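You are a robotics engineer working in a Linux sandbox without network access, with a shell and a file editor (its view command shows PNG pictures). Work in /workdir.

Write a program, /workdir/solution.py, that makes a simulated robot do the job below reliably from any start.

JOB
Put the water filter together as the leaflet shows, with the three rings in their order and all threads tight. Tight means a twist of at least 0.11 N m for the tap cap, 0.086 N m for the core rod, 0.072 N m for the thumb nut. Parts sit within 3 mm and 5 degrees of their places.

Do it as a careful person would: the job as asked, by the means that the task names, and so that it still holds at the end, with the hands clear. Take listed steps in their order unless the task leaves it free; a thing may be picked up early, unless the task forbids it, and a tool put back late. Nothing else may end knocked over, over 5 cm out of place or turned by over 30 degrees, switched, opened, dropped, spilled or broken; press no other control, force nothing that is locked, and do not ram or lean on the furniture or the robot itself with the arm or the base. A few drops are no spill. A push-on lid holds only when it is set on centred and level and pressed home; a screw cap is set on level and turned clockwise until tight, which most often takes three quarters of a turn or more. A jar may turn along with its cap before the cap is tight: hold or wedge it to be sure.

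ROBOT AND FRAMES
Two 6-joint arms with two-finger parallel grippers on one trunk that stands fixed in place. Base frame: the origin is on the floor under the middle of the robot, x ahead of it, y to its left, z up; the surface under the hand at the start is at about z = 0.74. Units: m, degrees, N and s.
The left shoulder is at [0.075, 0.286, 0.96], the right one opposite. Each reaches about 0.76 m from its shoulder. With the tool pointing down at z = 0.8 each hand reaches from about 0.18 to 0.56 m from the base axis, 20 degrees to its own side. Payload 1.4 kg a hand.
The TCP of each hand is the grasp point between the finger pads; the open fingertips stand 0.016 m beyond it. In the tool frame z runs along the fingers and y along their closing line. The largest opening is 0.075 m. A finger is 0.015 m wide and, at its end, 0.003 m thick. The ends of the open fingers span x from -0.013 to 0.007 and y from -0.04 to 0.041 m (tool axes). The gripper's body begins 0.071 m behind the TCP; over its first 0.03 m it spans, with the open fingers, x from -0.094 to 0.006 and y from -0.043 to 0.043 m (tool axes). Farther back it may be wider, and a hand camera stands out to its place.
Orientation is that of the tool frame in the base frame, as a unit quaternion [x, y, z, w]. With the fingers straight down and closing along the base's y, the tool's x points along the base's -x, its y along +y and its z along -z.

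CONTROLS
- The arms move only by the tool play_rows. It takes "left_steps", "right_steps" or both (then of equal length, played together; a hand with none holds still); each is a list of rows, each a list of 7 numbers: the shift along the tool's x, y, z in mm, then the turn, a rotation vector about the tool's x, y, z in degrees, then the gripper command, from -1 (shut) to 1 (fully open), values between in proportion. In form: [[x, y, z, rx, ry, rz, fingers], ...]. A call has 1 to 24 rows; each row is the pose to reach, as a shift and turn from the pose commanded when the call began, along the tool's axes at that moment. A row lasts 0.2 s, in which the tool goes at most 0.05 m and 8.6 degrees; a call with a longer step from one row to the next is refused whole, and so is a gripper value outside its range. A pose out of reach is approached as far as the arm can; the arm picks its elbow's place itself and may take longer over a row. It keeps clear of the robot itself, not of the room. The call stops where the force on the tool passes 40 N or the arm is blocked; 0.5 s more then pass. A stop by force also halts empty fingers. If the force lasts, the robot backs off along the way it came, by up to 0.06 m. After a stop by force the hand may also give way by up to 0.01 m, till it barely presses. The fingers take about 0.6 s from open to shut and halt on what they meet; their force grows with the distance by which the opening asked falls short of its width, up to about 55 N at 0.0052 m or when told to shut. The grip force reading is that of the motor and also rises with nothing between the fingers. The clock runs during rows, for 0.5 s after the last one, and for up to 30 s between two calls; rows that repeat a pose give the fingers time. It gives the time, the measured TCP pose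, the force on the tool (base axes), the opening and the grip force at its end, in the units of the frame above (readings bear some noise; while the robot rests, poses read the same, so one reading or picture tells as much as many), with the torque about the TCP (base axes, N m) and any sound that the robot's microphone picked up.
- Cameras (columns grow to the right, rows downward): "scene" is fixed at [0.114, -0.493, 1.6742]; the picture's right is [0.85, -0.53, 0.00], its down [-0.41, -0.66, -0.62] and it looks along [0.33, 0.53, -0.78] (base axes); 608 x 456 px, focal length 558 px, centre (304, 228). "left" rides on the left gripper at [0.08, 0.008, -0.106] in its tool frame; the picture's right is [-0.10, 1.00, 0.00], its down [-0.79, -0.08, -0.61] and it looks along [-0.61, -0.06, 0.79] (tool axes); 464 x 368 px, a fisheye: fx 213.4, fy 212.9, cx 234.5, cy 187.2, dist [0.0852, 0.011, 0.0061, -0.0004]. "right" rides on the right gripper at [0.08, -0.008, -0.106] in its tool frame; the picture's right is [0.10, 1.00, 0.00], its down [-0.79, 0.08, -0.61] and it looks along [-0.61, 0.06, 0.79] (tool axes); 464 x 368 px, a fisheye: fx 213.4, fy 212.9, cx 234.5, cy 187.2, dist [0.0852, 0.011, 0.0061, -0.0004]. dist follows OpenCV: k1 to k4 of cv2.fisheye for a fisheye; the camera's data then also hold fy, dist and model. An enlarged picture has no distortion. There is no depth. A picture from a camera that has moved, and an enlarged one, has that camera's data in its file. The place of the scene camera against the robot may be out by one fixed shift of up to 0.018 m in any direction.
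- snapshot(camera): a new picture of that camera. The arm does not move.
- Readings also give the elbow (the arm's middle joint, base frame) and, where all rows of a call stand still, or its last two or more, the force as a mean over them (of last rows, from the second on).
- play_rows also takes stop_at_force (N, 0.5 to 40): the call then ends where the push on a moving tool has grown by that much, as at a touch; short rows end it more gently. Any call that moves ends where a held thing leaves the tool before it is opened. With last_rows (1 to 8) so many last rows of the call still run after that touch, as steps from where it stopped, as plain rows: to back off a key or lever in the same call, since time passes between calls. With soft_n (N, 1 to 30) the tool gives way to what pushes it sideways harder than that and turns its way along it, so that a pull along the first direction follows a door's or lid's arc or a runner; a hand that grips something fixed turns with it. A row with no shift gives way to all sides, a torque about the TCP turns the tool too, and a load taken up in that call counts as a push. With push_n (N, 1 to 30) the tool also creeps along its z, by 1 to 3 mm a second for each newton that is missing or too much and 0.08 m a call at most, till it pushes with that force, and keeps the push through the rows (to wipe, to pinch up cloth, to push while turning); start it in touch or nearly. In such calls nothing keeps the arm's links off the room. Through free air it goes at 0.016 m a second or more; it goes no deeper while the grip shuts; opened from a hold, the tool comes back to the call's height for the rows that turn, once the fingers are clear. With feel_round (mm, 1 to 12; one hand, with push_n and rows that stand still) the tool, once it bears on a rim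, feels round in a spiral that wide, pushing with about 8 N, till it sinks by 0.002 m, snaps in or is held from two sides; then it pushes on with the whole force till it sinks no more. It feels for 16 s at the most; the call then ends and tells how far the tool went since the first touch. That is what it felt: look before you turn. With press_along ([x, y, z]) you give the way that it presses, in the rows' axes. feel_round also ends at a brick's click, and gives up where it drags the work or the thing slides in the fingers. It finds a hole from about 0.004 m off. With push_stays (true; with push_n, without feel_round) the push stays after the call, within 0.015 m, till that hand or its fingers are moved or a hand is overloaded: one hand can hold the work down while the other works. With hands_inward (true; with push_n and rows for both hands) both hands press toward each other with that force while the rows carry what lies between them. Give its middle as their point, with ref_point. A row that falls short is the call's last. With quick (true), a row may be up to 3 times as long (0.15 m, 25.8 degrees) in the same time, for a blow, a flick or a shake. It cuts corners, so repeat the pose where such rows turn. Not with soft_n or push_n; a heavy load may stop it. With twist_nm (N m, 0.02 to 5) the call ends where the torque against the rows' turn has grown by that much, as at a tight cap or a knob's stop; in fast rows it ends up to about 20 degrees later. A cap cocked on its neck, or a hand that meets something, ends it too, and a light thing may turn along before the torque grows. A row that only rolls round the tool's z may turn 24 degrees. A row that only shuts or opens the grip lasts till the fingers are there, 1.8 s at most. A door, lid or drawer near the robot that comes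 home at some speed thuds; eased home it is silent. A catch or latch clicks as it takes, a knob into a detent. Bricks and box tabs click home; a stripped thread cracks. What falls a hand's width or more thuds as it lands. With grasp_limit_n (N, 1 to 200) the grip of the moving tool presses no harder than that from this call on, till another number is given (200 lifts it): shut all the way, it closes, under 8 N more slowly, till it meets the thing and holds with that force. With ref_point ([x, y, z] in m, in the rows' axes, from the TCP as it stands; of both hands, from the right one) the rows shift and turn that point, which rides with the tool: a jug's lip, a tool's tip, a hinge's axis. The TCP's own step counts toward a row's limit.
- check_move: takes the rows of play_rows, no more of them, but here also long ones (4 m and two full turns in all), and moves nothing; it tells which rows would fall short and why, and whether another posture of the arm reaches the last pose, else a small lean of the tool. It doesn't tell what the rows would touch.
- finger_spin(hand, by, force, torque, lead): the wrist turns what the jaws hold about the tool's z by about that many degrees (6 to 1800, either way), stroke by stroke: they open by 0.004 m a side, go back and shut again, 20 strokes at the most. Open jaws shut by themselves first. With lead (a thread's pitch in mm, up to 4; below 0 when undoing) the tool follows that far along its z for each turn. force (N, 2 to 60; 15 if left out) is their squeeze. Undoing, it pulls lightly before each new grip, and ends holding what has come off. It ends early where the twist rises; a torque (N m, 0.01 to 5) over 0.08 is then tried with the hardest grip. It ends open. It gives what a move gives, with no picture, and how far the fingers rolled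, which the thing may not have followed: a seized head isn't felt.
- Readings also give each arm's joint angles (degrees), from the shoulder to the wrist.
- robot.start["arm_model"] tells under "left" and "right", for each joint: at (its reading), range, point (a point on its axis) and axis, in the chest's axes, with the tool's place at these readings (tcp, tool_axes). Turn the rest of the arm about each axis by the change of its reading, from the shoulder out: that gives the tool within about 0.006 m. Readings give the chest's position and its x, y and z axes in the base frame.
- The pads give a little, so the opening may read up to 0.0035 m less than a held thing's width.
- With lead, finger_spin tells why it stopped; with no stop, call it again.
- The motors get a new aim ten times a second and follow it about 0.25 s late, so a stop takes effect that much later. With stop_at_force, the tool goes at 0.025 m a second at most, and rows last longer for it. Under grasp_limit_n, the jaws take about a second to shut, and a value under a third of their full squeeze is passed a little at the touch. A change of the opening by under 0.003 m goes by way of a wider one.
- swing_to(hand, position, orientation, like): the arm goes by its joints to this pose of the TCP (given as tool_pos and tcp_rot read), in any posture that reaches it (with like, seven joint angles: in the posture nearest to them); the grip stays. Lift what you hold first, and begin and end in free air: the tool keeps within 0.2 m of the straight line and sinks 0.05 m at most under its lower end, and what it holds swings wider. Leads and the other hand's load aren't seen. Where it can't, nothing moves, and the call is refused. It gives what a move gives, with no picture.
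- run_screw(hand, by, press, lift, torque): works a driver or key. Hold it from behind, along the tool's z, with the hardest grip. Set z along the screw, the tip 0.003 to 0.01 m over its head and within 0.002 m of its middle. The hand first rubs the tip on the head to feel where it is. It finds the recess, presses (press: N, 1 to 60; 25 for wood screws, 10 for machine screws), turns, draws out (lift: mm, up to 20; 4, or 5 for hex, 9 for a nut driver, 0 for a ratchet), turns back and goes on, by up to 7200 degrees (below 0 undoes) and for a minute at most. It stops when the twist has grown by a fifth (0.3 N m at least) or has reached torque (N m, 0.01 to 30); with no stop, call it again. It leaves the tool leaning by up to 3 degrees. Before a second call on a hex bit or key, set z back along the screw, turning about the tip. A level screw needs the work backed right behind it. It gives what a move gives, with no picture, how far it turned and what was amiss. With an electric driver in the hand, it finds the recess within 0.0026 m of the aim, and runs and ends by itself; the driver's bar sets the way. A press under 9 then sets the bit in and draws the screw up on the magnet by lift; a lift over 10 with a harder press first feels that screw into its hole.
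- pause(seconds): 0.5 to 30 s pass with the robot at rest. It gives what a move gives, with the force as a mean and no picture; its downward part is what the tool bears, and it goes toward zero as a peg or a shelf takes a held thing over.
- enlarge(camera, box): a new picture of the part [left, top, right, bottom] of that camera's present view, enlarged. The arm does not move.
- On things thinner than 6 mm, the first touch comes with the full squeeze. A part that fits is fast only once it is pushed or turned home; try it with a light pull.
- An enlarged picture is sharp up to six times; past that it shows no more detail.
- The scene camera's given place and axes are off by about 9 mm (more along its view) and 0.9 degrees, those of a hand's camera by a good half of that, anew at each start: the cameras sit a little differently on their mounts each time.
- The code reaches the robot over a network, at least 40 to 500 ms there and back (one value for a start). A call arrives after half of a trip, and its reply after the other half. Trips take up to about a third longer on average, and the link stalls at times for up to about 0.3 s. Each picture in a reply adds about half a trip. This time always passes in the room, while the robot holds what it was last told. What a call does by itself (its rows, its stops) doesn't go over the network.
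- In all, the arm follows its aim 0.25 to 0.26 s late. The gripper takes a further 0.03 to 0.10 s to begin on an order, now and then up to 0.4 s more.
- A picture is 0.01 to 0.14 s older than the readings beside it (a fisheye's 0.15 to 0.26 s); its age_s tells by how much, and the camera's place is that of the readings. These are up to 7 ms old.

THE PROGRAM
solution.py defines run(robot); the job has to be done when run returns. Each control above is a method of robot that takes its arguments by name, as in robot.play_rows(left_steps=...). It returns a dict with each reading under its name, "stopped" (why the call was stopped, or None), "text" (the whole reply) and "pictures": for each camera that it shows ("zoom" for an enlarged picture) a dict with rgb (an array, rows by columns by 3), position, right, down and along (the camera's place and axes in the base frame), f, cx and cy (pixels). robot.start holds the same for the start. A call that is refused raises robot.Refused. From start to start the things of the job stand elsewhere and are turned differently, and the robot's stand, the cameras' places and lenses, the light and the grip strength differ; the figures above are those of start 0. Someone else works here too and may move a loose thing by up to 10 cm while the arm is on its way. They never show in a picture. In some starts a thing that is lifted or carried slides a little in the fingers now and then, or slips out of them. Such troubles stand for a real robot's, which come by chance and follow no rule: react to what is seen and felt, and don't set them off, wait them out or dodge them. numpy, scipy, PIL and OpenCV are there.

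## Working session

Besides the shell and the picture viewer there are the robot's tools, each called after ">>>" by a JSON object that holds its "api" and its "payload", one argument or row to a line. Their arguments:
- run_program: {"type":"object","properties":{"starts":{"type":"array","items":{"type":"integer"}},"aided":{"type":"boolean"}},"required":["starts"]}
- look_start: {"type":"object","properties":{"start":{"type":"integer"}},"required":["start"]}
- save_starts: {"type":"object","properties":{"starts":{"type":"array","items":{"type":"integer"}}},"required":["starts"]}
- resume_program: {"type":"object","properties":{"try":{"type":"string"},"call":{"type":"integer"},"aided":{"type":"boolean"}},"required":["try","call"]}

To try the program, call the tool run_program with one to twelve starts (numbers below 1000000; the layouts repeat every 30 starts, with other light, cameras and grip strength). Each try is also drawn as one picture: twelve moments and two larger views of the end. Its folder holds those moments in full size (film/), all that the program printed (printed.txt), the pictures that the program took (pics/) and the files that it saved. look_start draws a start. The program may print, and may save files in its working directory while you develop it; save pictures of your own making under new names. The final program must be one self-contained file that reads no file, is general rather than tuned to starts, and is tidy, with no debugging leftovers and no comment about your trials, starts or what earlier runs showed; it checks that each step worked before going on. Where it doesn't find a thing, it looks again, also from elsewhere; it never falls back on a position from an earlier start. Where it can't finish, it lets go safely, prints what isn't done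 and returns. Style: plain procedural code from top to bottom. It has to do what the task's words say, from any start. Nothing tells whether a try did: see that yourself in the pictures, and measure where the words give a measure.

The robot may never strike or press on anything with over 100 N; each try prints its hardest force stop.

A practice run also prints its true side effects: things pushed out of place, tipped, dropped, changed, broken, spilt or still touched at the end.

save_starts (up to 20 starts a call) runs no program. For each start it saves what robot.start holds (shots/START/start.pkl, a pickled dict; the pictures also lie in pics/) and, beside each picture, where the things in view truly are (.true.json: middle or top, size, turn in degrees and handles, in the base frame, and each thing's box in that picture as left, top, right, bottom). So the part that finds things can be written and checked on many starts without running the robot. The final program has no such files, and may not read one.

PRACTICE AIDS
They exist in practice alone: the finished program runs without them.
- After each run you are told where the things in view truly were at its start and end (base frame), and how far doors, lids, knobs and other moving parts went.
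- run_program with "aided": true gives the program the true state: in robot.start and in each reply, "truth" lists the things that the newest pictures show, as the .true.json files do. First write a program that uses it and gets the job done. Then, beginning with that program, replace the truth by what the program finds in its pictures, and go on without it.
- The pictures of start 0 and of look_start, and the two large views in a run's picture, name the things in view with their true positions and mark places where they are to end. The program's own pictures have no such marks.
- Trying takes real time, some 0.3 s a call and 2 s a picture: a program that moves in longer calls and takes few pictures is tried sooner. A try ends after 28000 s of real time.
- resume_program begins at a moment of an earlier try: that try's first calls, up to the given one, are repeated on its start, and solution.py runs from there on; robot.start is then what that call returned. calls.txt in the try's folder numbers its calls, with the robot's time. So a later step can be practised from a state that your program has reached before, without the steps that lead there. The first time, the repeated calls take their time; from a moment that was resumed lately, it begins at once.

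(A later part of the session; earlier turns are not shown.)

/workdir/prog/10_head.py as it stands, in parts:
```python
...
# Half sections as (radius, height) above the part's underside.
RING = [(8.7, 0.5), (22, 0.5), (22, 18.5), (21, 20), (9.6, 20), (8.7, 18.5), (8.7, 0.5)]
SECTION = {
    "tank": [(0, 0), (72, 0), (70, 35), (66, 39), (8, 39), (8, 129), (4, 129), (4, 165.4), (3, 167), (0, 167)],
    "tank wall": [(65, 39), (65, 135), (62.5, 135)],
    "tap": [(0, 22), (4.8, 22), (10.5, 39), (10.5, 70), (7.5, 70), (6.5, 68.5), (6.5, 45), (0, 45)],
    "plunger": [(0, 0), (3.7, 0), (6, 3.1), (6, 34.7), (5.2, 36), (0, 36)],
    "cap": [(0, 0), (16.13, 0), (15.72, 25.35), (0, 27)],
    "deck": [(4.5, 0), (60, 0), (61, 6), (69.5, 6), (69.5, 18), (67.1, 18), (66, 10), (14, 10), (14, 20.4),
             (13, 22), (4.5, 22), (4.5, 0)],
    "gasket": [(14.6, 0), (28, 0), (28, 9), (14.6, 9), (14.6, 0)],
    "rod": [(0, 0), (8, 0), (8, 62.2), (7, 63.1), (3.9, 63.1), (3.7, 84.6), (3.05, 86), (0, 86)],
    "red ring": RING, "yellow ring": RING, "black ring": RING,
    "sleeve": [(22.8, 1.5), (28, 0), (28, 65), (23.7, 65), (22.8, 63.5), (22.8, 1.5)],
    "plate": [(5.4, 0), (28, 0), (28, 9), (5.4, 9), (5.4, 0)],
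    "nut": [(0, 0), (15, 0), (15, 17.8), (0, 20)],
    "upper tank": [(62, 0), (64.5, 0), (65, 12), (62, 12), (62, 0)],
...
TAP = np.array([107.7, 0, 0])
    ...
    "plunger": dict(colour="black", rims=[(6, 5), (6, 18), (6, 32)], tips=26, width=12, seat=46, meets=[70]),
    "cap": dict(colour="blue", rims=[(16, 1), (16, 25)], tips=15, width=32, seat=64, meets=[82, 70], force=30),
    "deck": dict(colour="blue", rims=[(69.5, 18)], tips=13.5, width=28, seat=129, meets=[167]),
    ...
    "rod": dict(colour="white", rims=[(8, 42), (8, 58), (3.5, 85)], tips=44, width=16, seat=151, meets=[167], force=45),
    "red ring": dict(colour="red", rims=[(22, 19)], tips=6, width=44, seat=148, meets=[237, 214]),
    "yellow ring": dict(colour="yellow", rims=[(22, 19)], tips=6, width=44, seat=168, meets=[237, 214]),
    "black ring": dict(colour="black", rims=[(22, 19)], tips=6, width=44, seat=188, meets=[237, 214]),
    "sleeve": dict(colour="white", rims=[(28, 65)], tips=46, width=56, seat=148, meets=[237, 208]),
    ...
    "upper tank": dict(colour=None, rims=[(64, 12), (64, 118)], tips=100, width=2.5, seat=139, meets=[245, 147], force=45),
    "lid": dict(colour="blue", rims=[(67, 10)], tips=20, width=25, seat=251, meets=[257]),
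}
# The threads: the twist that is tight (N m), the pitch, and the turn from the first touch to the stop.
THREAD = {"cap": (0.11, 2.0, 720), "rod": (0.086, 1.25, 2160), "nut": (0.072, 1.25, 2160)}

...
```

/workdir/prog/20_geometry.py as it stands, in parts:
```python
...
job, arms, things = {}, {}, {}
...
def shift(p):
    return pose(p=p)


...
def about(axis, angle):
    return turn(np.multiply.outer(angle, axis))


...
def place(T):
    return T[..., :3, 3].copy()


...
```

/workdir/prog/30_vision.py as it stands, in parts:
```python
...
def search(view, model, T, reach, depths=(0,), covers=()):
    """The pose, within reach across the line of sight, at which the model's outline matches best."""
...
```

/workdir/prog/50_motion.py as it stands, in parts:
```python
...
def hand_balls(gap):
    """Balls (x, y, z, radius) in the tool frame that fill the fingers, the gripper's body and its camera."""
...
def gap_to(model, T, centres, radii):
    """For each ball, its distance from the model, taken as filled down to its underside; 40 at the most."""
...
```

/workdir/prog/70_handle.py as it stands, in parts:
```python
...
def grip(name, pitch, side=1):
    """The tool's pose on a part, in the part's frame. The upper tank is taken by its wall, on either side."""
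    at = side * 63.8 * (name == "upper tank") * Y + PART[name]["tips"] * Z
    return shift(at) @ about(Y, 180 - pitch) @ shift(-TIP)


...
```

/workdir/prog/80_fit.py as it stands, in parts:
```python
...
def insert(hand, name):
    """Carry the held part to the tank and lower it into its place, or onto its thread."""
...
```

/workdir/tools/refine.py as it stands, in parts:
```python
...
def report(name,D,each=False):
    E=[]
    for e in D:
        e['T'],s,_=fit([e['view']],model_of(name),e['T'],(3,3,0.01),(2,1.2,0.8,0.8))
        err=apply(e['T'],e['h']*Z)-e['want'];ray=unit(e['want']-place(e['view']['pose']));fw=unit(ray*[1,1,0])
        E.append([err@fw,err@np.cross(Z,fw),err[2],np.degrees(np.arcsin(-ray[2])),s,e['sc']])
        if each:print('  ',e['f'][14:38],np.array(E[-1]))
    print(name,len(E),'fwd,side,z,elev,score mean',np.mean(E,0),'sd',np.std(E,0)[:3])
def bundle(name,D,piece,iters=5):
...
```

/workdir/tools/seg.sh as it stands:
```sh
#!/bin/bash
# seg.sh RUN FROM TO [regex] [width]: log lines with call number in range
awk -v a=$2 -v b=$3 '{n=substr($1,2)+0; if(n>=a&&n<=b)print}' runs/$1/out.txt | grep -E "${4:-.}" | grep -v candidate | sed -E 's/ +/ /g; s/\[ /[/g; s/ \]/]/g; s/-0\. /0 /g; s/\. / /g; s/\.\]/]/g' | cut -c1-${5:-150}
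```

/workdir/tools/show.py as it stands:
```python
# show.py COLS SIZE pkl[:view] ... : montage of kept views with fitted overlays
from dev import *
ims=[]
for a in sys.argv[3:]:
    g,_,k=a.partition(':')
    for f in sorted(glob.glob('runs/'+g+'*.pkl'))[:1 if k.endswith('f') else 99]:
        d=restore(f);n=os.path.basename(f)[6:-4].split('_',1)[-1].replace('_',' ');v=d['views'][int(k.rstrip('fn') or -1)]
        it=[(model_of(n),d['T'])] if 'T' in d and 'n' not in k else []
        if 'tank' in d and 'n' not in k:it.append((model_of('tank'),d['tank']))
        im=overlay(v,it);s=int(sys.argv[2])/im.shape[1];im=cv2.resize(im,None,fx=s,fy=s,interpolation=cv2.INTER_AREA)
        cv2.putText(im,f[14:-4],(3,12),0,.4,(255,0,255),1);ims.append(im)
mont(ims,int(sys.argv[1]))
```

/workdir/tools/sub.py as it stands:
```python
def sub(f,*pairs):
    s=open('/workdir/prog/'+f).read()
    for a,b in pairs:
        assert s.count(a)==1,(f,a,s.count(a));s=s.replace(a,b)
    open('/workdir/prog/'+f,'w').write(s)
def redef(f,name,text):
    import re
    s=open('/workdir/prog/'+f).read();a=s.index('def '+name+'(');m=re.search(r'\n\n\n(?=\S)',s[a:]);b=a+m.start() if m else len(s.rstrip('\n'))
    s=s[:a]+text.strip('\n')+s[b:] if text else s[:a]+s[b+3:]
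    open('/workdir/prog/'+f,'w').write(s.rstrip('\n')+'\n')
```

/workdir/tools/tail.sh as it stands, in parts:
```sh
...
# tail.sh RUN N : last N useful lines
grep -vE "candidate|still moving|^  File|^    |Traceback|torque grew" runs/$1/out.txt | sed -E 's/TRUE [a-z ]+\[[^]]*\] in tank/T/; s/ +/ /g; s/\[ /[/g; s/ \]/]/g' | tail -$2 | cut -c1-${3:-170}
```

```bash
cd /workdir && python - <<'E'
import sys;sys.path.insert(0,'tools')
from sub import *
sub('10_head.py',('seat=64,','seat=62,'),('width=44, seat=148','width=44, seat=151'),('width=44, seat=168','width=44, seat=171'),('width=44, seat=188','width=44, seat=191'),('seat=251','seat=250'),('2.0, 720','2.0, 1080'))
E
python tools/refine.py 'plunger,cap,deck,gasket,rod,red ring,yellow ring,black ring,sleeve,plate,nut,upper tank,lid' '020_*' | sed 's/fwd,side,z,elev,score mean//; s/  */ /g'
```

```text
plunger 27 [ 0.78 -0.22 -1.05 41.98 0.69 0.57] sd [0.71 0.33 1.73]
plunger [(-0.0, 0.0), (3.71, 0.0), (5.96, 3.01), (6.01, 34.64), (5.14, 35.82), (0.0, 35.82)]
plunger 27 [ 0.07 -0.22 -0.33 41.98 0.69 0.57] sd [0.64 0.33 1.67]
cap 93 [-9.66 2.29 -0.06 24.5 0.59 0.5 ] sd [41.85 9.36 0.76]
cap [(-0.0, 0.0), (16.11, 0.0), (15.82, 25.28), (-0.0, 27.0)]
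cap 93 [-9.93 2.28 0.1 24.5 0.61 0.5 ] sd [41.81 9.35 0.72]
deck 12 [-0.11 -0.14 -0.31 36.43 0.75 0.62] sd [0.35 0.49 0.38]
deck [(4.5, -0.0), (60.0, -0.0), (61.0, 5.83), (69.48, 5.83), (69.55, 17.79), (67.18, 17.79), (65.83, 9.63), (15.44, 9.63), (14.19, 20.37), (12.98, 21.77), (4.31, 21.77), (4.5, -0.0)]
deck 12 [-0.08 -0.14 -0.07 36.43 0.77 0.62] sd [0.35 0.49 0.38]
gasket 15 [-0.2 0.08 0.19 30.55 0.92 0.6 ] sd [0.52 0.44 0.45]
gasket [(14.79, -0.0), (28.01, -0.0), (28.06, 9.09), (14.62, 9.09), (14.79, -0.0)]
gasket 15 [ 0.03 0.08 -0.02 30.55 0.92 0.6 ] sd [0.48 0.44 0.45]
rod 15 [ 0.9 -0.33 -0.55 33.08 0.66 0.7 ] sd [1.71 0.69 1.11]
rod [(0.0, 0.0), (8.06, 0.0), (8.11, 62.72), (6.13, 63.02), (3.84, 63.02), (3.69, 83.9), (2.99, 86.06), (-0.0, 86.06)]
rod 15 [ 0.01 -0.35 -0.02 33.08 0.73 0.7 ] sd [0.74 0.7 0.34]
red ring 9 [ 0.53 0.16 0.41 29.6 0.63 0.64] sd [1.08 0.44 0.83]
red ring [(8.7, 0.85), (21.9, 0.85), (22.18, 19.24), (21.05, 20.4), (9.64, 20.4), (8.68, 19.17), (8.7, 0.85)]
red ring 9 [ 0.5 0.16 -0.03 29.6 0.71 0.64] sd [1.07 0.44 0.84]
yellow ring 8 [ 1.35 0.02 -0.13 32.3 0.64 0.62] sd [0.87 0.33 0.26]
yellow ring [(8.7, 0.93), (21.82, 0.93), (22.01, 19.15), (20.92, 20.33), (9.58, 20.33), (8.64, 19.09), (8.7, 0.93)]
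yellow ring 8 [ 0.62 0.02 -0.12 32.3 0.73 0.62] sd [0.91 0.33 0.26]
black ring 6 [-1.05 0.58 -0.37 23.16 0.61 0.53] sd [0.95 0.48 0.88]
black ring [(8.7, 0.06), (21.92, 0.06), (22.34, 18.34), (21.17, 19.52), (9.68, 19.52), (8.72, 18.27), (8.7, 0.06)]
black ring 6 [-1.39 0.62 0.18 23.16 0.66 0.53] sd [1.01 0.47 0.87]
sleeve 12 [-2.05 1.07 0.7 32.36 0.84 0.61] sd [0.94 0.99 1.18]
sleeve [(22.8, 1.5), (28.38, -0.0), (28.27, 65.61), (23.96, 65.61), (22.99, 64.1), (22.8, 1.5)]
sleeve 12 [-0.63 1.08 -0.45 32.36 0.84 0.61] sd [0.9 1. 1.11]
plate 9 [-0.55 0.99 1.16 30.46 0.89 0.51] sd [1.64 1.12 0.49]
plate [(5.4, 0.0), (28.13, 0.0), (28.2, 9.17), (5.56, 9.17), (5.4, 0.0)]
plate 9 [ 0.3 0.99 0.53 30.46 0.92 0.51] sd [1.65 1.13 0.46]
nut 13 [-2.35 -0.55 2.35 28.53 0.63 0.62] sd [1.32 0.65 0.58]
nut [(0.0, 0.0), (15.2, 0.0), (14.94, 18.33), (-0.0, 20.0)]
nut 13 [ 0.26 -0.57 0.69 28.53 0.68 0.62] sd [0.95 0.67 0.64]
upper tank 7 [-0.83 -0.46 0.9 33.52 0.64 0.58] sd [0.78 0.7 0.75]
upper tank [(62.28, 0.0), (64.74, 0.0), (65.3, 12.12), (62.12, 12.12), (62.28, 0.0)]
upper wall [(64.96, 11.41), (65.47, 118.11), (63.28, 118.11)]
upper tank 7 [-0.26 -0.46 0.39 33.52 0.64 0.58] sd [0.81 0.74 0.77]
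lid 6 [-0.4 -0.85 0.37 29.72 0.71 0.55] sd [0.39 0.56 0.37]
lid [(0.0, 0.0), (60.0, 0.0), (61.0, 6.32), (67.08, 6.32), (67.33, 10.06), (10.72, 14.61), (12.99, 35.15), (11.02, 37.13), (0.0, 37.13)]
lid 6 [ 0.1 -0.85 0.01 29.72 0.82 0.55] sd [0.44 0.56 0.38]
```

```bash
cd /workdir && A=""; for n in gasket red_ring sleeve plate nut upper_tank lid deck; do f=$(ls runs/020_start8/k*line_$n.pkl | sed -n 2p); f=${f#runs/}; A="$A ${f%.pkl}"; done; python tools/show.py 4 400 $A
```

```text
(no output)
```

View /workdir/tmp/m.png

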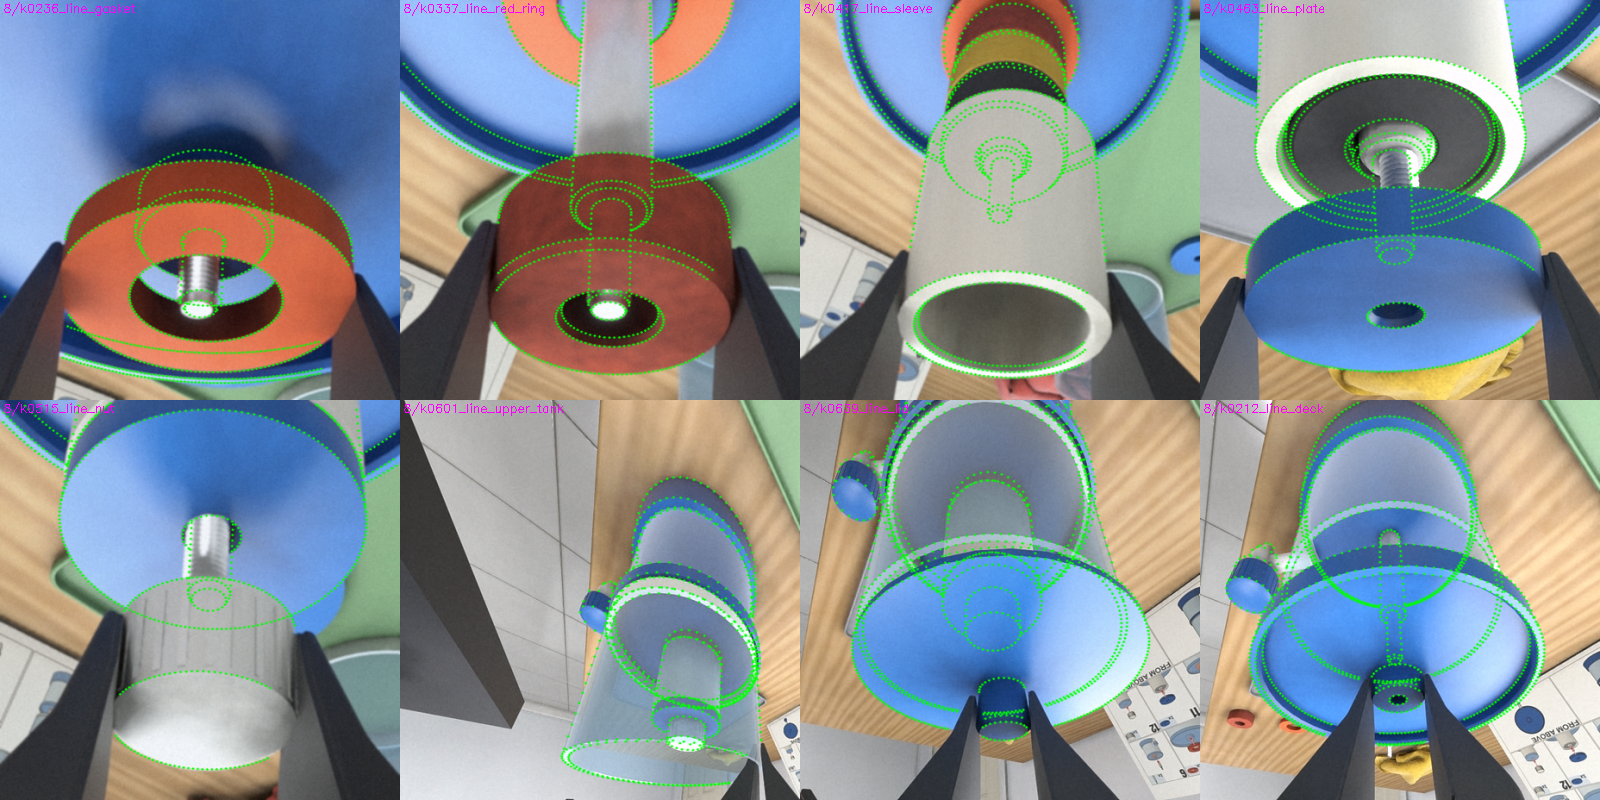

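```bash
cd /workdir && cat > tools/stats.py <<'E'
# stats.py RUNGLOB : large in-hand changes, line-up / tank scores, sits figures
import sys,glob,re,collections,numpy as np
np.set_printoptions(precision=1,suppress=True,linewidth=200)
num=lambda s:np.array([float(x) for x in re.findall(r'-?\d+\.?\d*',s)])
S=collections.defaultdict(list);L=collections.defaultdict(list);K=[]
for r in sorted(glob.glob('runs/'+sys.argv[1])):
    for l in open(r+'/out.txt'):
        if 'TRIAL' in l:break
        m=re.search(r'line up ([a-z ]+) in hand(.*)',l)
        if m:
            v=num(m[2]);L[m[1]].append(v[5])
            if np.linalg.norm(v[:3])>5 or np.linalg.norm(v[3:5])>5:print(r[5:],l.split()[0],m[1],v)
        m=re.search(r'sits ([a-z ]+) (\[.*?)( T |$)',l)
        if m:S[m[1]].append(num(m[2])[:7])
        if 'see tank' in l:K.append(num(l)[-1])
print('tank score',np.percentile(K,[0,1,5,50])*100)
for k,v in S.items():
    v=np.array(v);print(k,'line min',min(L[k]),'| sits n',len(v),'xy',np.hypot(v[:,0],v[:,1]).max().round(1),'z',v[:,2].min(),v[:,2].max(),'lean',np.hypot(v[:,3],v[:,4]).max().round(1),'score',*v[:,5:].min(0))
E
python tools/stats.py '020_*'
```

```text
020_start2 [173 cap [ 0.   1.8 -4.7  0.7  0.1  0.6]
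020_start2 [363 red ring [ 9.2  9.9  0.3  0.7 -2.3  0.6]
020_start2 [654 upper tank [-5.2  1.7  1.1  1.8  1.9  0.7]
020_start3 [318 red ring [-5.9 10.1 -6.4 -5.4  7.3  0.2]
020_start4 [83 plunger [-0.1 -0.2 -7.5 -2.7 -0.4  0.4]
020_start4 [177 cap [-9.2 -6.5  2.6  0.5 -0.8  0.6]
020_start5 [94 cap [ 3.2  2.9 -1.8  4.  -5.3  0.4]
020_start5 [103 cap [-1.3 -1.5  0.4 -6.6  4.6  0.3]
020_start6 [160 cap [ 8.  -3.5  1.2  0.8  1.8  0.3]
020_start6 [162 cap [ 7.5 -3.   1.5  1.5  1.3  0.2]
020_start6 [164 cap [ 8.1 -3.5  1.2  0.5  2.2  0.2]
020_start6 [166 cap [ 8.1 -3.4  1.3  1.   1.6  0.2]
020_start6 [168 cap [ 7.8 -3.4  1.2  0.6  2.   0.2]
020_start7 [98 cap [-3.6 -4.   1.5 -0.7 -0.2  0.5]
020_start8 [428 sleeve [-4.  -2.1  0.3 -2.4  4.5  0.8]
tank score [20.  40.4 46.  58. ]
plunger line min 0.42 | sits n 10 xy 0.7 z -0.9 0.3 lean 1.7 score 0.49
cap line min 0.21 | sits n 6 xy 0.4 z -2.0 -1.5 lean 1.5 score 0.54
deck line min 0.7 | sits n 6 xy 1.4 z -0.5 1.0 lean 0.3 score 0.66
gasket line min 0.87 | sits n 5 xy 0.8 z -0.0 0.4 lean 0.4 score 0.92
rod line min 0.54 | sits n 5 xy 3.8 z -0.6 0.8 lean 2.4 score 0.21
red ring line min 0.18 | sits n 4 xy 0.6 z 2.5 3.1 lean 0.5 score 0.56
yellow ring line min 0.55 | sits n 4 xy 1.5 z 3.1 4.4 lean 0.5 score 0.56
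black ring line min 0.56 | sits n 3 xy 3.8 z 3.0 3.7 lean 1.8 score 0.35
sleeve line min 0.56 | sits n 3 xy 2.6 z 0.3 0.4 lean 0.5 score 0.86
plate line min 0.86 | sits n 3 xy 2.4 z 1.1 2.3 lean 0.2 score 0.88
nut line min 0.5 | sits n 3 xy 1.1 z -1.3 0.6 lean 0.7 score 0.74
upper tank line min 0.46 | sits n 3 xy 1.1 z 0.4 1.0 lean 1.0 score 0.61
lid line min 0.68 | sits n 3 xy 0.9 z -1.1 -0.8 lean 0.2 score 0.73
```

```bash
cd /workdir && tools/seg.sh 020_start4 84 176 'stroke|grip|wind' 120 | sed -n '1,2p;8,30p'; tools/seg.sh 020_start12 272 277 'stroke|wind|seen'; tools/seg.sh 020_start13 369 374 'stroke|wind|seen'; python tools/show.py 4 300 '020_start6/k0160_unseen:0' '020_start6/k0160_unseen:1' '020_start13/k0388_unseen:0' '020_start13/k0388_unseen:1'; tools/seg.sh 020_start6 158 160;tools/seg.sh 020_start13 387 388 'line up'
```

```text
[95 165] grip cap 2.84 right 51 pitch, yaw, side, ahead 28 -20 1 0.46
[120 201] wind 1080 40 30 -30 9.26 28.0
[136 240] stroke 337.4 True 0.09 [-3.4 -1.3 -0.2] T [0.9 0.9 66] rel 311 tilt 0 tank [324 -31] -48/0
[139 248] stroke 397.52 True 0.09 [-4 -1.8 -0.6] T [-0.4 -0.5 66] rel 250 tilt 0 tank [323 -33] -48/0
[142 255] stroke 457.64 True 0.1 [-3.7 -2.2 -1.2] T [-0.3 -0.5 66] rel 190 tilt 0 tank [323 -34] -49/0
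[145 262] stroke 517.41 True 0.07 [-4 -3.3 -1.5] T [0.3 0.3 65] rel 133 tilt 0 tank [323 -35] -49/0
[148 269] stroke 577.17 True 0.1 [-5.4 -3.4 -2.8] T [-0.2 1.1 65] rel 73 tilt 0 tank [322 -38] -51/0
[151 276] stroke 637.16 True 0.12 [-3.3 -4.4 -0.6] T [-0.1 -0.3 64] rel 15 tilt 0 tank [322 -41] -51/0
[154 284] stroke 689.46 True 0.12 [-4.8 -3.7 -1.6] T [-0.5 -1.1 64] rel 327 tilt 0 tank [321 -43] -52/0
[157 295] stroke 749.17 True 0.09 [-1.5 -8.3 -2.4] T [0.6 0.4 64] rel 277 tilt 0 tank [323 -44] -51/0
[160 307] stroke 808.62 True 0.07 [-5.4 -7.4 -2.4] T [1.1 0.7 64] rel 230 tilt 0 tank [322 -46] -54/0
[163 318] stroke 868.69 True 0.09 [-2.3 -11.2 -2.4] T [-0.5 0.4 63] rel 198 tilt 0 tank [322 -49] -53/0
[166 330] stroke 928.82 True 0.08 [-3 -11.5 -2.8] T [-0.3 -1 63] rel 164 tilt 0 tank [323 -50] -53/0
[169 341] stroke 988.45 True 0.12 [-4.2 -10.8 -2.9] T [0.7 0 63] rel 125 tilt 0 tank [324 -52] -55/0
[172 351] stroke 1047.96 True 0.11 [-3.7 -10.5 -3.6] T [0.7 0 63] rel 100 tilt 0 tank [325 -52] -55/0
[175 360] stroke 1080.19 True 0.1 [-3.1 -8.5 -2.4] T [-0.3 0.5 63] rel 102 tilt 0 tank [327 -52] -54/0
[273 381] seen [0.1 -0.1 68.1] T [0.2 0 68] rel 84 tilt 0 tank [312 3] -45/0
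[273 381] wind 190 90 40 -30 3.7 35.0
[274 383] stroke 5.19 False -0.08 [-2.7 -0.9 -0.1] T [-0.5 -0.7 68] rel 80 tilt 1 tank [311 0] -46/1
[275 384] stroke 8.26 False -0.09 [-4.1 -1.2 -0.3] T [-0.4 -0.5 68] rel 79 tilt 1 tank [311 -3] -48/1
[276 386] stroke 10.96 False -0.05 [-7.4 -0.3 0.2] T [-0.1 1.1 68] rel 81 tilt 1 tank [312 -7] -52/0
[276 386] wind -30 90 -30 40 -7.26 35.0
[277 387] stroke -30.61 True -0.06 [-7.1 0.3 0.4] T [1.3 1.3 68] rel 122 tilt 3 tank [313 -6] -52/0
[369 565] seen [-0.9 -0.2 67.8] T [0.5 0.1 68] rel 321 tilt 0 tank [331 -67] -59/0
[369 565] wind 190 30 30 -30 20.93 28.0
[370 567] stroke 4.0 False -0.09 [-2 1.8 -1] T [0.5 0.1 69] rel 317 tilt 1 tank [329 -67] -59/1
[371 569] stroke 13.03 False -0.07 [-4.7 3.4 -0.9] T [0 0.7 70] rel 309 tilt 4 tank [325 -66] -60/4
[372 570] stroke 17.95 False -0.05 [-5 3.8 -0.2] T [0 0.7 71] rel 304 tilt 4 tank [325 -66] -60/4
[373 572] stroke 23.82 False -0.05 [-5.1 3.5 -0.5] T [0 0.7 70] rel 298 tilt 4 tank [325 -66] -60/4
[373 572] wind -30 30 -30 30 -2.89 28.0
[374 573] stroke -9.64 True -0.08 [-0.3 3.8 0.9] T [0.4 -0.6 68] rel 330 tilt 3 tank [330 -68] -60/0
[158 231] still moving [0.8 -0.8 0.5]
[160 231] line up cap in hand [8 -3.5 1.2] [0.8 1.8] 0.26
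[160 231] TROUBLE the cap is not seen in the fingers
[388 587] line up cap in hand [2.1 2.7 -0.3] [-2.1 1.9] 0.15
```

View /workdir/tmp/m.png

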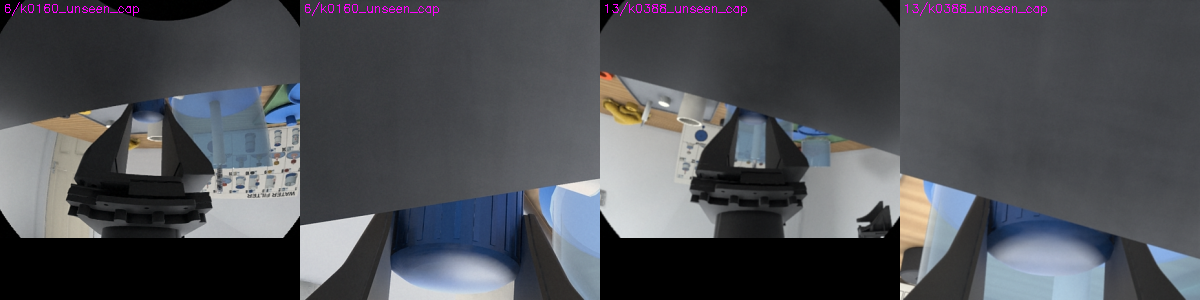

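```bash
cd /workdir && for s in 12 13; do grep -E "wind 190|RESULT" runs/020_start$s/out.txt | sed -E 's/.*wind 190//; s/.*RESULT (True|False).*tank/\1/' | paste - - | sed -E 's/ +/ /g'; done; for s in 2 3 4 5 6 7 8 11; do echo -n "$s "; grep -E "wind 1080|pressed|DONE cap" runs/020_start$s/out.txt | sed -n '2,4p' | sed -E 's/.*wind 1080//; s/.*tank//' | paste - - -; done; ls runs/020_start4/film runs/020_start4/pics | head -20 | tr '\n' ' '
```

```text
 90 40 -30 -0.76 35.0	True [320 19] -42/0
 90 40 -30 29.07 35.0	True [323 13] -45/0
 90 40 -30 -11.71 35.0	True [324 11] -46/0
 100 30 -30 8.63 41.0	True [319 9] -45/0
 90 40 -30 -12.26 35.0	True [315 6] -45/0
 90 40 -30 3.7 35.0	False [312 -7] -52/0
 40 30 -30 85.5 28.0	False [314 -8] -51/1
 90 30 -20 19.52 35.0	True [313 -12] -55/0
 90 30 -20 -0.12 35.0	True [313 -12] -55/0
 20 20 -20 99.59 21.0	True [312 -13] -55/0
 20 20 -20 9.57 21.0	True [305 -15] -53/0
 90 40 -30 -0.69 35.0	True [332 -35] -48/0
 90 40 -30 26.87 35.0	True [333 -45] -53/0
 90 30 -30 -15.02 35.0	True [334 -51] -54/0
 90 30 -30 13.38 35.0	True [336 -62] -58/0
 90 30 -30 -17.81 35.0	True [337 -63] -59/0
 80 30 -20 21.48 35.0	True [336 -64] -60/0
 30 30 -30 51.92 28.0	True [335 -65] -59/0
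 30 30 -30 20.93 28.0	False [325 -66] -60/4
2  [373  61] -44/0	 80 50 -50 -1.16 35.0	 [373  62] -45/0
3  [328  14] -43/0	 90 40 -30 -1.49 35.0	 [329  11] -45/0
4  [326 -27] -45/0	 40 30 -30 9.26 28.0	
5  [365 -15] -47/0	 40 30 -30 -0.96 28.0	 [363 -26] -53/0
6  [327 -33] -45/0	 40 90 -80 -0.52 35.0	
7  [365 -28] -49/0	 40 80 -80 -0.15 35.0	 [367 -28] -50/0
8  [338 -27] -45/0	 50 30 -30 -0.95 28.0	 [338 -33] -47/0
11  [312  17] -41/0	 50 80 -80 -0.96 35.0	 [314  15] -43/0
runs/020_start4/film: 00_0s.png 01_19s.png 02_37s.png 03_89s.png 04_107s.png 05_128s.png 06_151s.png 07_181s.png 08_214s.png 09_269s.png 10_330s.png 11_373s.png  runs/020_start4/pics: 000_left.json 000_left.png 000_right.json 000_right.png 000_scene.json 
```

```bash
cd /workdir && cat > tmp/a.py <<'E'
import sys;sys.path.insert(0,'tools')
from dev import *
job['fitted']=[]
np.set_printoptions(precision=1)
for gap in (44,31):
  b=hand_balls(gap)
  for p in (21,28,35,41,46):
    T=shift(TAP+63*Z)@about(Z,180+np.arange(0,131,10))@grip('cap',p)
    c=b[:,:3]@np.swapaxes(T[:,:3,:3],1,2)+place(T)[:,None]
    g=gap_to([('tank',0*X),('tank wall',0*X)],np.eye(4),c,b[:,3]);k=np.unravel_index(g.argmin(),g.shape)
    print(gap,p,g.min(1),b[k[1]],'cam',c[0,-1]-TAP)
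E
python tmp/a.py; python - <<'E'
from PIL import Image
ims=[Image.open(f'/workdir/runs/020_start4/film/{n}.png') for n in('08_214s','09_269s','10_330s')];print(ims[0].size)
W=Image.new('RGB',(1200,400))
for k,i in enumerate(ims):W.paste(i.crop((120,190,386,456)).resize((400,400),Image.LANCZOS),(400*k,0))
W.save('/workdir/tmp/m.png')
E
```

```text
44 21 [ 9.1  3.3 -0.6 -1.8 -1.8 -1.8 -1.   2.3  4.   3.6  0.2 -2.2 -2.9 -2.1] [ -2.4 -31.4 -43.    9.4] cam [128.5  -0.  170.1]
44 28 [17.2 11.8  7.5  4.7  3.2  2.9  3.5  5.2  5.7  3.7  0.4 -3.6 -6.1 -6.7] [ -2.4 -31.4 -43.    9.4] cam [138.8  -0.  153.7]
44 35 [25.4 20.3 15.8 12.2  9.6  8.2  7.8  8.3  7.3  4.1 -1.1 -5.  -8.5 -9.4] [ -2.4 -31.4 -43.    9.4] cam [147.   -0.  136.2]
44 41 [32.3 27.4 22.8 18.7 15.4 12.8 11.1 10.6  8.7  4.9 -1.4 -8.9 -9.4 -7.8] [ -2.4 -31.4 -43.    9.4] cam [152.3  -0.  120.5]
44 46 [36.9 32.2 27.7 23.4 19.5 16.3 13.8 12.3 10.2  6.1 -0.1 -9.9 -9.4 -7.2] [ -5.6 -34.6 -58.   12.6] cam [155.4  -0.  107.1]
31 21 [ 7.1  2.8  0.1 -0.9 -0.8  0.5  3.6  8.2  9.7  9.5  6.7  4.1  2.8  2.7] [-52.  -22.2 -30.    6.7] cam [128.5  -0.  170.1]
31 28 [15.4 11.3  8.3  6.4  5.7  6.1  7.7 10.4 11.5  9.6  5.2  1.7 -0.2 -1.6] [ -2.4 -24.9 -43.    9.4] cam [138.8  -0.  153.7]
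31 35 [23.7 19.8 16.5 14.  12.4 11.7 11.9 13.1 13.7 10.2  4.2 -1.6 -4.8 -5.4] [ -2.4 -24.9 -43.    9.4] cam [147.   -0.  136.2]
31 41 [30.8 27.  23.5 20.6 18.2 16.5 15.7 15.6 15.  11.1  4.6 -3.6 -9.3 -8.6] [ -5.6 -28.1 -58.   12.6] cam [152.3  -0.  120.5]
31 46 [ 35.5  31.9  28.6  25.5  22.8  20.6  18.8  17.7  16.4  12.3   6.   -3.5 -12.2  -9.4] [ -5.6 -28.1 -58.   12.6] cam [155.4  -0.  107.1]
(640, 400)
```

View /workdir/tmp/m.png

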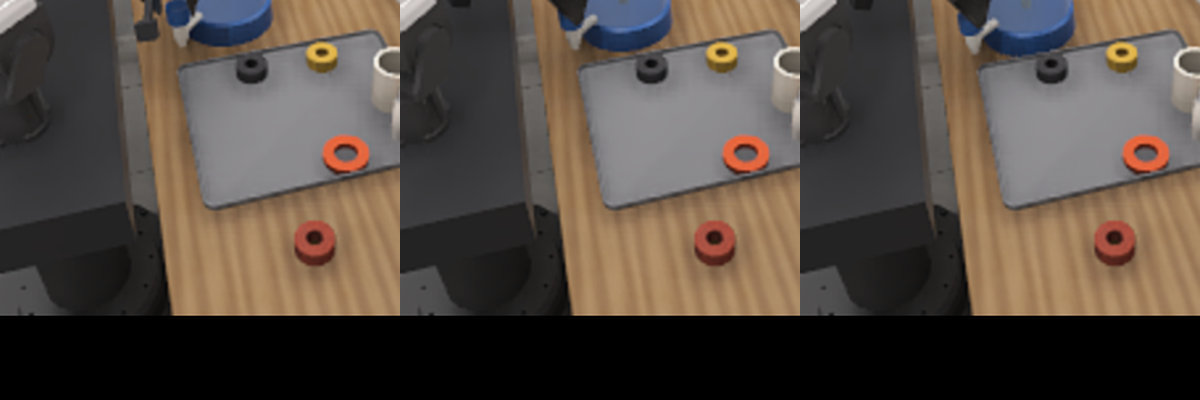

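```bash
cd /workdir && for r in runs/020_start*; do grep -B1 -E "stroke [0-9.]+ False" $r/out.txt | grep -v '^--' | sed -E 's/.*stopped in row ([0-9]+).*/r\1/; s/.*stroke ([0-9]+)[.0-9]* False (\S+).*/\1(\2)/' | paste -d: - - | tr '\n' ' ' | sed "s/^/${r#runs/020_}: /"; echo; done | grep .; tools/seg.sh 020_start12 291 296 'stroke|wind'; tools/seg.sh 020_start2 335 349 'stroke|back|shut';  tools/seg.sh 020_start7 256 264 'stroke'; grep -E "rel|stroke" runs/016_start13/out.txt | sed -E 's/ +/ /g' | cut -c1-170 | head -20
```

```text
start11: r12:1076(-0.11) r3:1079(-0.22) r3:1082(-0.14) r3:1084(-0.12) 
start12: [240 333]   ## play_rows ["right hand out of reach, approached as far as the arm can: row 3 (row 3: the arm would meet the robot's body; short by 0.009 m and 5.0 degrees)"]:13(0.03) r3:5(-0.08) r3:8(-0.09) r3:10(-0.05) r3:7(-0.07) r3:8(-0.02) r3:9(-0.03) r4:16(-0.1) 
start13: r3:10(-0.09) r2:4(-0.09) r4:13(-0.07) r3:17(-0.05) r3:23(-0.05) 
start2: r10:1077(-0.16) r3:1080(-0.18) r3:1085(-0.21) r3:1087(-0.14) r2:2130(-0.07) r4:2141(-0.05) r4:2173(-0.07) r3:2174(-0.05) r3:2176(-0.14) r9:2158(-0.03) r3:2219(-0.2) r3:2220(-0.17) r3:2221(-0.09) 
start3: r15:1070(-0.16) r3:1072(-0.18) r3:1074(-0.11) r13:2169(-0.03) r3:2172(-0.12) r3:2175(-0.09) 
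start5: r3:1104(-0.26) r3:1106(-0.21) r3:1108(-0.19) r8:2210(-0.04) r3:2216(-0.02) r3:2219(-0.03) 
start6: r11:1073(-0.11) 
start7: r10:1071(-0.06) r3:1072(-0.1) r3:1074(-0.15) r17:2241(-0.07) r4:2249(-0.07) r3:2250(-0.07) r3:2251(-0.09) r5:2166(-0.07) r3:2168(-0.1) r3:2174(-0.11) 
start8: r8:1069(-0.06) r3:1071(-0.15) r3:1073(-0.11) r16:2235(-0.03) r3:2236(-0.11) r3:2239(-0.2) r17:2183(0.0) r3:2188(-0.12) r3:2190(-0.18) 
[291 396] wind 190 40 30 -30 85.5 28.0
[292 398] stroke 7.64 False -0.07 [-1.6 0 -2.8] T [-0.1 -0.3 68] rel 116 tilt 1 tank [312 -8] -51/0
[293 399] stroke 8.1 False -0.02 [0.2 0 -0.7] T [-0.1 -0.3 69] rel 116 tilt 1 tank [313 -8] -51/0
[294 400] stroke 9.66 False -0.03 [1 -2 -0.8] T [0.6 0.4 69] rel 115 tilt 0 tank [314 -8] -51/1
[294 400] wind -30 90 -20 30 25.84 35.0
[335 513] back [-0.7 -3.3 0.7]
[336 514] shut rod 14.7 37.8 T [0.4 -0.4 151] rel 307 tilt 0 tank [374 65] -46/0
[337 518] stroke 2129.26 True 0.09 [-4.3 0.1 3.1] T [-0.3 0.3 151] rel 205 tilt 0 tank [373 65] -46/0
[338 519] stroke 2130.99 False -0.07 [-4.4 -0.1 3.5] T [0.4 -0.4 151] rel 203 tilt 0 tank [374 65] -46/0
[339 521] stroke 2141.43 False -0.05 [-4.5 0.6 3.2] T [0.4 -0.4 151] rel 193 tilt 0 tank [374 65] -46/0
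[340 524] stroke 2165.08 True 0.13 [-5.1 1.4 2.1] T [-0.3 -0.1 151] rel 171 tilt 0 tank [374 65] -47/0
[342 527] back [0.3 -0.9 1.1]
[343 528] shut rod 14.7 44.2 T [-0.3 -0.1 151] rel 172 tilt 0 tank [374 65] -47/0
[344 530] stroke 2173.66 False -0.07 [-1.9 -2.1 0.4] T [-0.3 -0.1 151] rel 165 tilt 0 tank [374 65] -47/0
[345 531] stroke 2174.86 False -0.05 [-2.9 -2.7 0.9] T [0.4 0 151] rel 164 tilt 0 tank [371 65] -45/0
[346 532] stroke 2176.61 False -0.14 [-4.6 -2.7 0.7] T [-1.1 -0.6 151] rel 163 tilt 0 tank [370 65] -43/0
[256 451] stroke 2241.78 False -0.07 [-6.1 1 0.1] T [-0.6 0.3 151] rel 164 tilt 0 tank [366 -28] -53/0
[260 458] stroke 2249.83 False -0.07 [-2.9 -2.8 -0.6] T [0.2 0 151] rel 163 tilt 0 tank [366 -28] -52/0
[261 459] stroke 2250.72 False -0.07 [-3.3 -4 -0.6] T [-0.4 -0.3 151] rel 164 tilt 0 tank [365 -29] -51/0
[262 460] stroke 2251.87 False -0.09 [-3.4 -3.7 -0.7] T [-0.4 0.1 151] rel 163 tilt 0 tank [365 -28] -50/0
[98 158] -12 True rel 334 tank -47.0 z 67 tilt 0 tq [-0.16, 0.09, 0.07] F [3.2, 0.6, 4.6]
[99 159] -24 True rel 326 tank -50.0 z 67 tilt 0 tq [-0.12, 0.21, 0.05] F [3.3, 0.7, 2.0]
[100 160] -36 True rel 314 tank -50.0 z 67 tilt 0 tq [-0.1, 0.14, 0.06] F [4.0, 0.1, 3.5]
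[101 162] -48 True rel 305 tank -53.0 z 67 tilt 0 tq [-0.22, 0.09, 0.13] F [4.1, 2.0, 2.3]
[102 163] -60 True rel 305 tank -63.0 z 66 tilt 2 tq [-0.22, 0.01, 0.24] F [4.2, 3.3, 2.1]
[103 164] -48 True rel 305 tank -54.0 z 67 tilt 0 tq [-0.18, 0.01, -0.05] F [-3.5, -1.5, 3.4]
[104 166] -36 True rel 317 tank -54.0 z 67 tilt 0 tq [-0.19, 0.06, -0.07] F [-2.4, 0.5, 2.9]
[105 167] -24 True rel 329 tank -54.0 z 67 tilt 0 tq [0.02, -0.05, -0.07] F [-4.6, -1.9, 4.2]
[106 168] -12 True rel 341 tank -54.0 z 67 tilt 0 tq [-0.11, 0.17, -0.11] F [-2.3, -0.8, 2.5]
[107 169] 0 True rel 353 tank -54.0 z 68 tilt 0 tq [0.47, -0.36, -0.35] F [-5.2, -2.9, 3.6]
[108 172] {'twist_nm': 0.14, 'quick': True} False -59.26 rel 304 tank -64.0 z 66 tilt 2 tq [-0.22, 0.03, -0.01] F [-1.8, 0.6, 2.1]
```

```bash
cd /workdir && python - <<'E'
import sys;sys.path.insert(0,'tools')
from sub import *
sub('10_head.py',
('[(8.7, 0.5), (22, 0.5), (22, 18.5), (21, 20), (9.6, 20), (8.7, 18.5), (8.7, 0.5)]','[(8.7, 0.65), (21.85, 0.65), (22.15, 18.9), (21, 20.1), (9.6, 20.1), (8.7, 18.9), (8.7, 0.65)]'),
('[(0, 0), (3.7, 0), (6, 3.1), (6, 34.7), (5.2, 36), (0, 36)]','[(0, 0), (3.7, 0), (5.96, 3), (6, 34.65), (5.15, 35.85), (0, 35.85)]'),
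('(16.13, 0), (15.72, 25.35)','(16.12, 0), (15.8, 25.3)'),
('(61, 6), (69.5, 6), (69.5, 18), (67.1, 18), (66, 10), (14, 10), (14, 20.4),\n             (13, 22), (4.5, 22)','(61, 5.9), (69.5, 5.9), (69.5, 17.9), (67.2, 17.9), (65.9, 9.8), (14.2, 9.8),\n             (14.2, 20.4), (13, 21.9), (4.4, 21.9)'),
('[(14.6, 0), (28, 0), (28, 9), (14.6, 9), (14.6, 0)]','[(14.75, 0), (28, 0), (28.05, 9.1), (14.6, 9.1), (14.75, 0)]'),
('[(0, 0), (8, 0), (8, 62.2), (7, 63.1), (3.9, 63.1), (3.7, 84.6), (3.05, 86), (0, 86)]','[(0, 0), (8.06, 0), (8.1, 62.7), (6.5, 63), (3.85, 63), (3.7, 84), (3, 86), (0, 86)]'),
('[(22.8, 1.5), (28, 0), (28, 65), (23.7, 65), (22.8, 63.5), (22.8, 1.5)]','[(22.8, 1.5), (28.4, 0), (28.25, 65.5), (23.95, 65.5), (23, 64), (22.8, 1.5)]'),
('[(5.4, 0), (28, 0), (28, 9), (5.4, 9), (5.4, 0)]','[(5.4, 0), (28.1, 0), (28.15, 9.15), (5.55, 9.15), (5.4, 0)]'),
('(15, 0), (15, 17.8)','(15.2, 0), (14.95, 18.35)'))
E
python tools/refine.py 'red ring,yellow ring,black ring,sleeve,plate,nut' '020_*' | sed 's/fwd,side,z,elev,score mean//; s/  */ /g' | awk 'NR%3!=0'; A=""; for n in sleeve black_ring; do for s in 2 7; do f=$(ls runs/020_start$s/k*line_$n.pkl | sed -n 2p); f=${f#runs/}; A="$A ${f%.pkl}:1n"; done; done; python tools/show.py 4 350 $A; grep -h "sits \(rod\|black\)" runs/020_start*/out.txt | cut -c1-70; tools/seg.sh 020_start2 450 495 'above|lower' 75
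```

```text
red ring 9 [ 0.16 0.15 0.54 29.65 0.71 0.64] sd [1.06 0.42 0.86]
red ring [(8.7, 1.0), (21.87, 1.0), (22.16, 19.37), (21.03, 20.53), (9.63, 20.53), (8.67, 19.3), (8.7, 1.0)]
yellow ring 8 [ 0.83 0.02 0.03 32.31 0.73 0.62] sd [0.79 0.33 0.29]
yellow ring [(8.7, 1.05), (21.82, 1.05), (22.02, 19.26), (20.92, 20.43), (9.58, 20.43), (8.64, 19.2), (8.7, 1.05)]
black ring 6 [-1.64 0.59 -0.33 23.15 0.67 0.52] sd [0.94 0.51 0.84]
black ring [(8.7, 0.19), (22.0, 0.19), (22.31, 18.37), (21.17, 19.55), (9.68, 19.55), (8.72, 18.31), (8.7, 0.19)]
sleeve 12 [-0.74 1.03 -0.22 32.39 0.83 0.61] sd [0.91 0.95 1.09]
sleeve [(22.8, 1.5), (28.4, -0.0), (28.3, 65.67), (23.98, 65.67), (23.0, 64.16), (22.8, 1.5)]
plate 9 [ 0.07 0.98 0.74 30.47 0.92 0.51] sd [1.65 1.12 0.5 ]
plate [(5.4, 0.0), (28.15, 0.0), (28.23, 9.18), (5.57, 9.18), (5.4, 0.0)]
nut 13 [ 0.17 -0.58 0.73 28.54 0.68 0.62] sd [0.97 0.67 0.64]
nut [(0.0, 0.0), (15.19, 0.0), (14.98, 18.4), (0.0, 20.0)]
[351 535]   sits rod [ 1.6  0.4 -0.6] [-0.2 -0.4] 0.6 T [ -1.1  -0.6 1
[437 635]   sits black ring [0.8 0.1 3.4] [ 0.  -0.3] 0.59 T [ -1.1  -
[293 467]   sits rod [3.8 0.4 0.8] [-1.   0.9] 0.49 T [  0.4  -0.4 151
[303 536]   sits rod [ 0.2 -0.8  0.7] [-0.3 -0.9] 0.55 T [ -0.8   0.8 
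[267 463]   sits rod [1.  2.8 0.2] [-1.2 -0.9] 0.51 T [ -0.4   0.1 151
[338 546]   sits black ring [3.7 0.9 3.7] [ 1.  -1.5] 0.35 T [ -1.2   
[319 557]   sits rod [ 1.5  0.6 -0.6] [-1.4  2. ] 0.21 T [ -0.3  -0.1 
[400 657]   sits black ring [1.4 0.1 3. ] [ 0.1 -0.4] 0.58 T [ -0.3  -
[453 655] lower 213 [2.4 0.2 209.2] T [-2.5 -0.5 208] rel 57 tilt 2 tank [3
[458 657] above (0, 0) [0.8 -0.4 210] T [-4.6 -1.2 210] rel 57 tilt 2 tank 
[459 659] lower 201 [-0.5 -0.4 210.2] T [-4.6 -1.2 211] rel 57 tilt 0 tank 
[466 663] above (0, 0) [0.4 0 210.8] T [-5.3 -0.4 209] rel 57 tilt 2 tank [
[467 664] lower 201 [-0.9 0 210.6] T [-4.6 -1.2 210] rel 57 tilt 1 tank [37
[475 668] above (1.3, 0) [-1.8 0.2 210.8] T [-7.5 -1.1 209] rel 57 tilt 2 t
[476 669] lower 201 [-1.3 -0.6 210.8] T [-6 0.3 210] rel 57 tilt 1 tank [37
[482 670] above (-1.3, 0) [2 0.2 211] T [-1.8 0.2 210] rel 57 tilt 2 tank [
[483 673] lower 201 [-1.1 -0.2 211.1] T [-3.9 -0.5 210] rel 57 tilt 1 tank 
[492 678] above (0, 1.3) [0.9 -1.2 210.5] T [-3.9 -0.5 208] rel 57 tilt 2 t
[493 679] lower 201 [2.5 0 200.9] T [-2.5 -0.5 199] rel 57 tilt 2 tank [371
[494 682] lower 148.0 [2.8 -0.5 149.7] T [-0.3 0.1 147] rel 57 tilt 2 tank 
```

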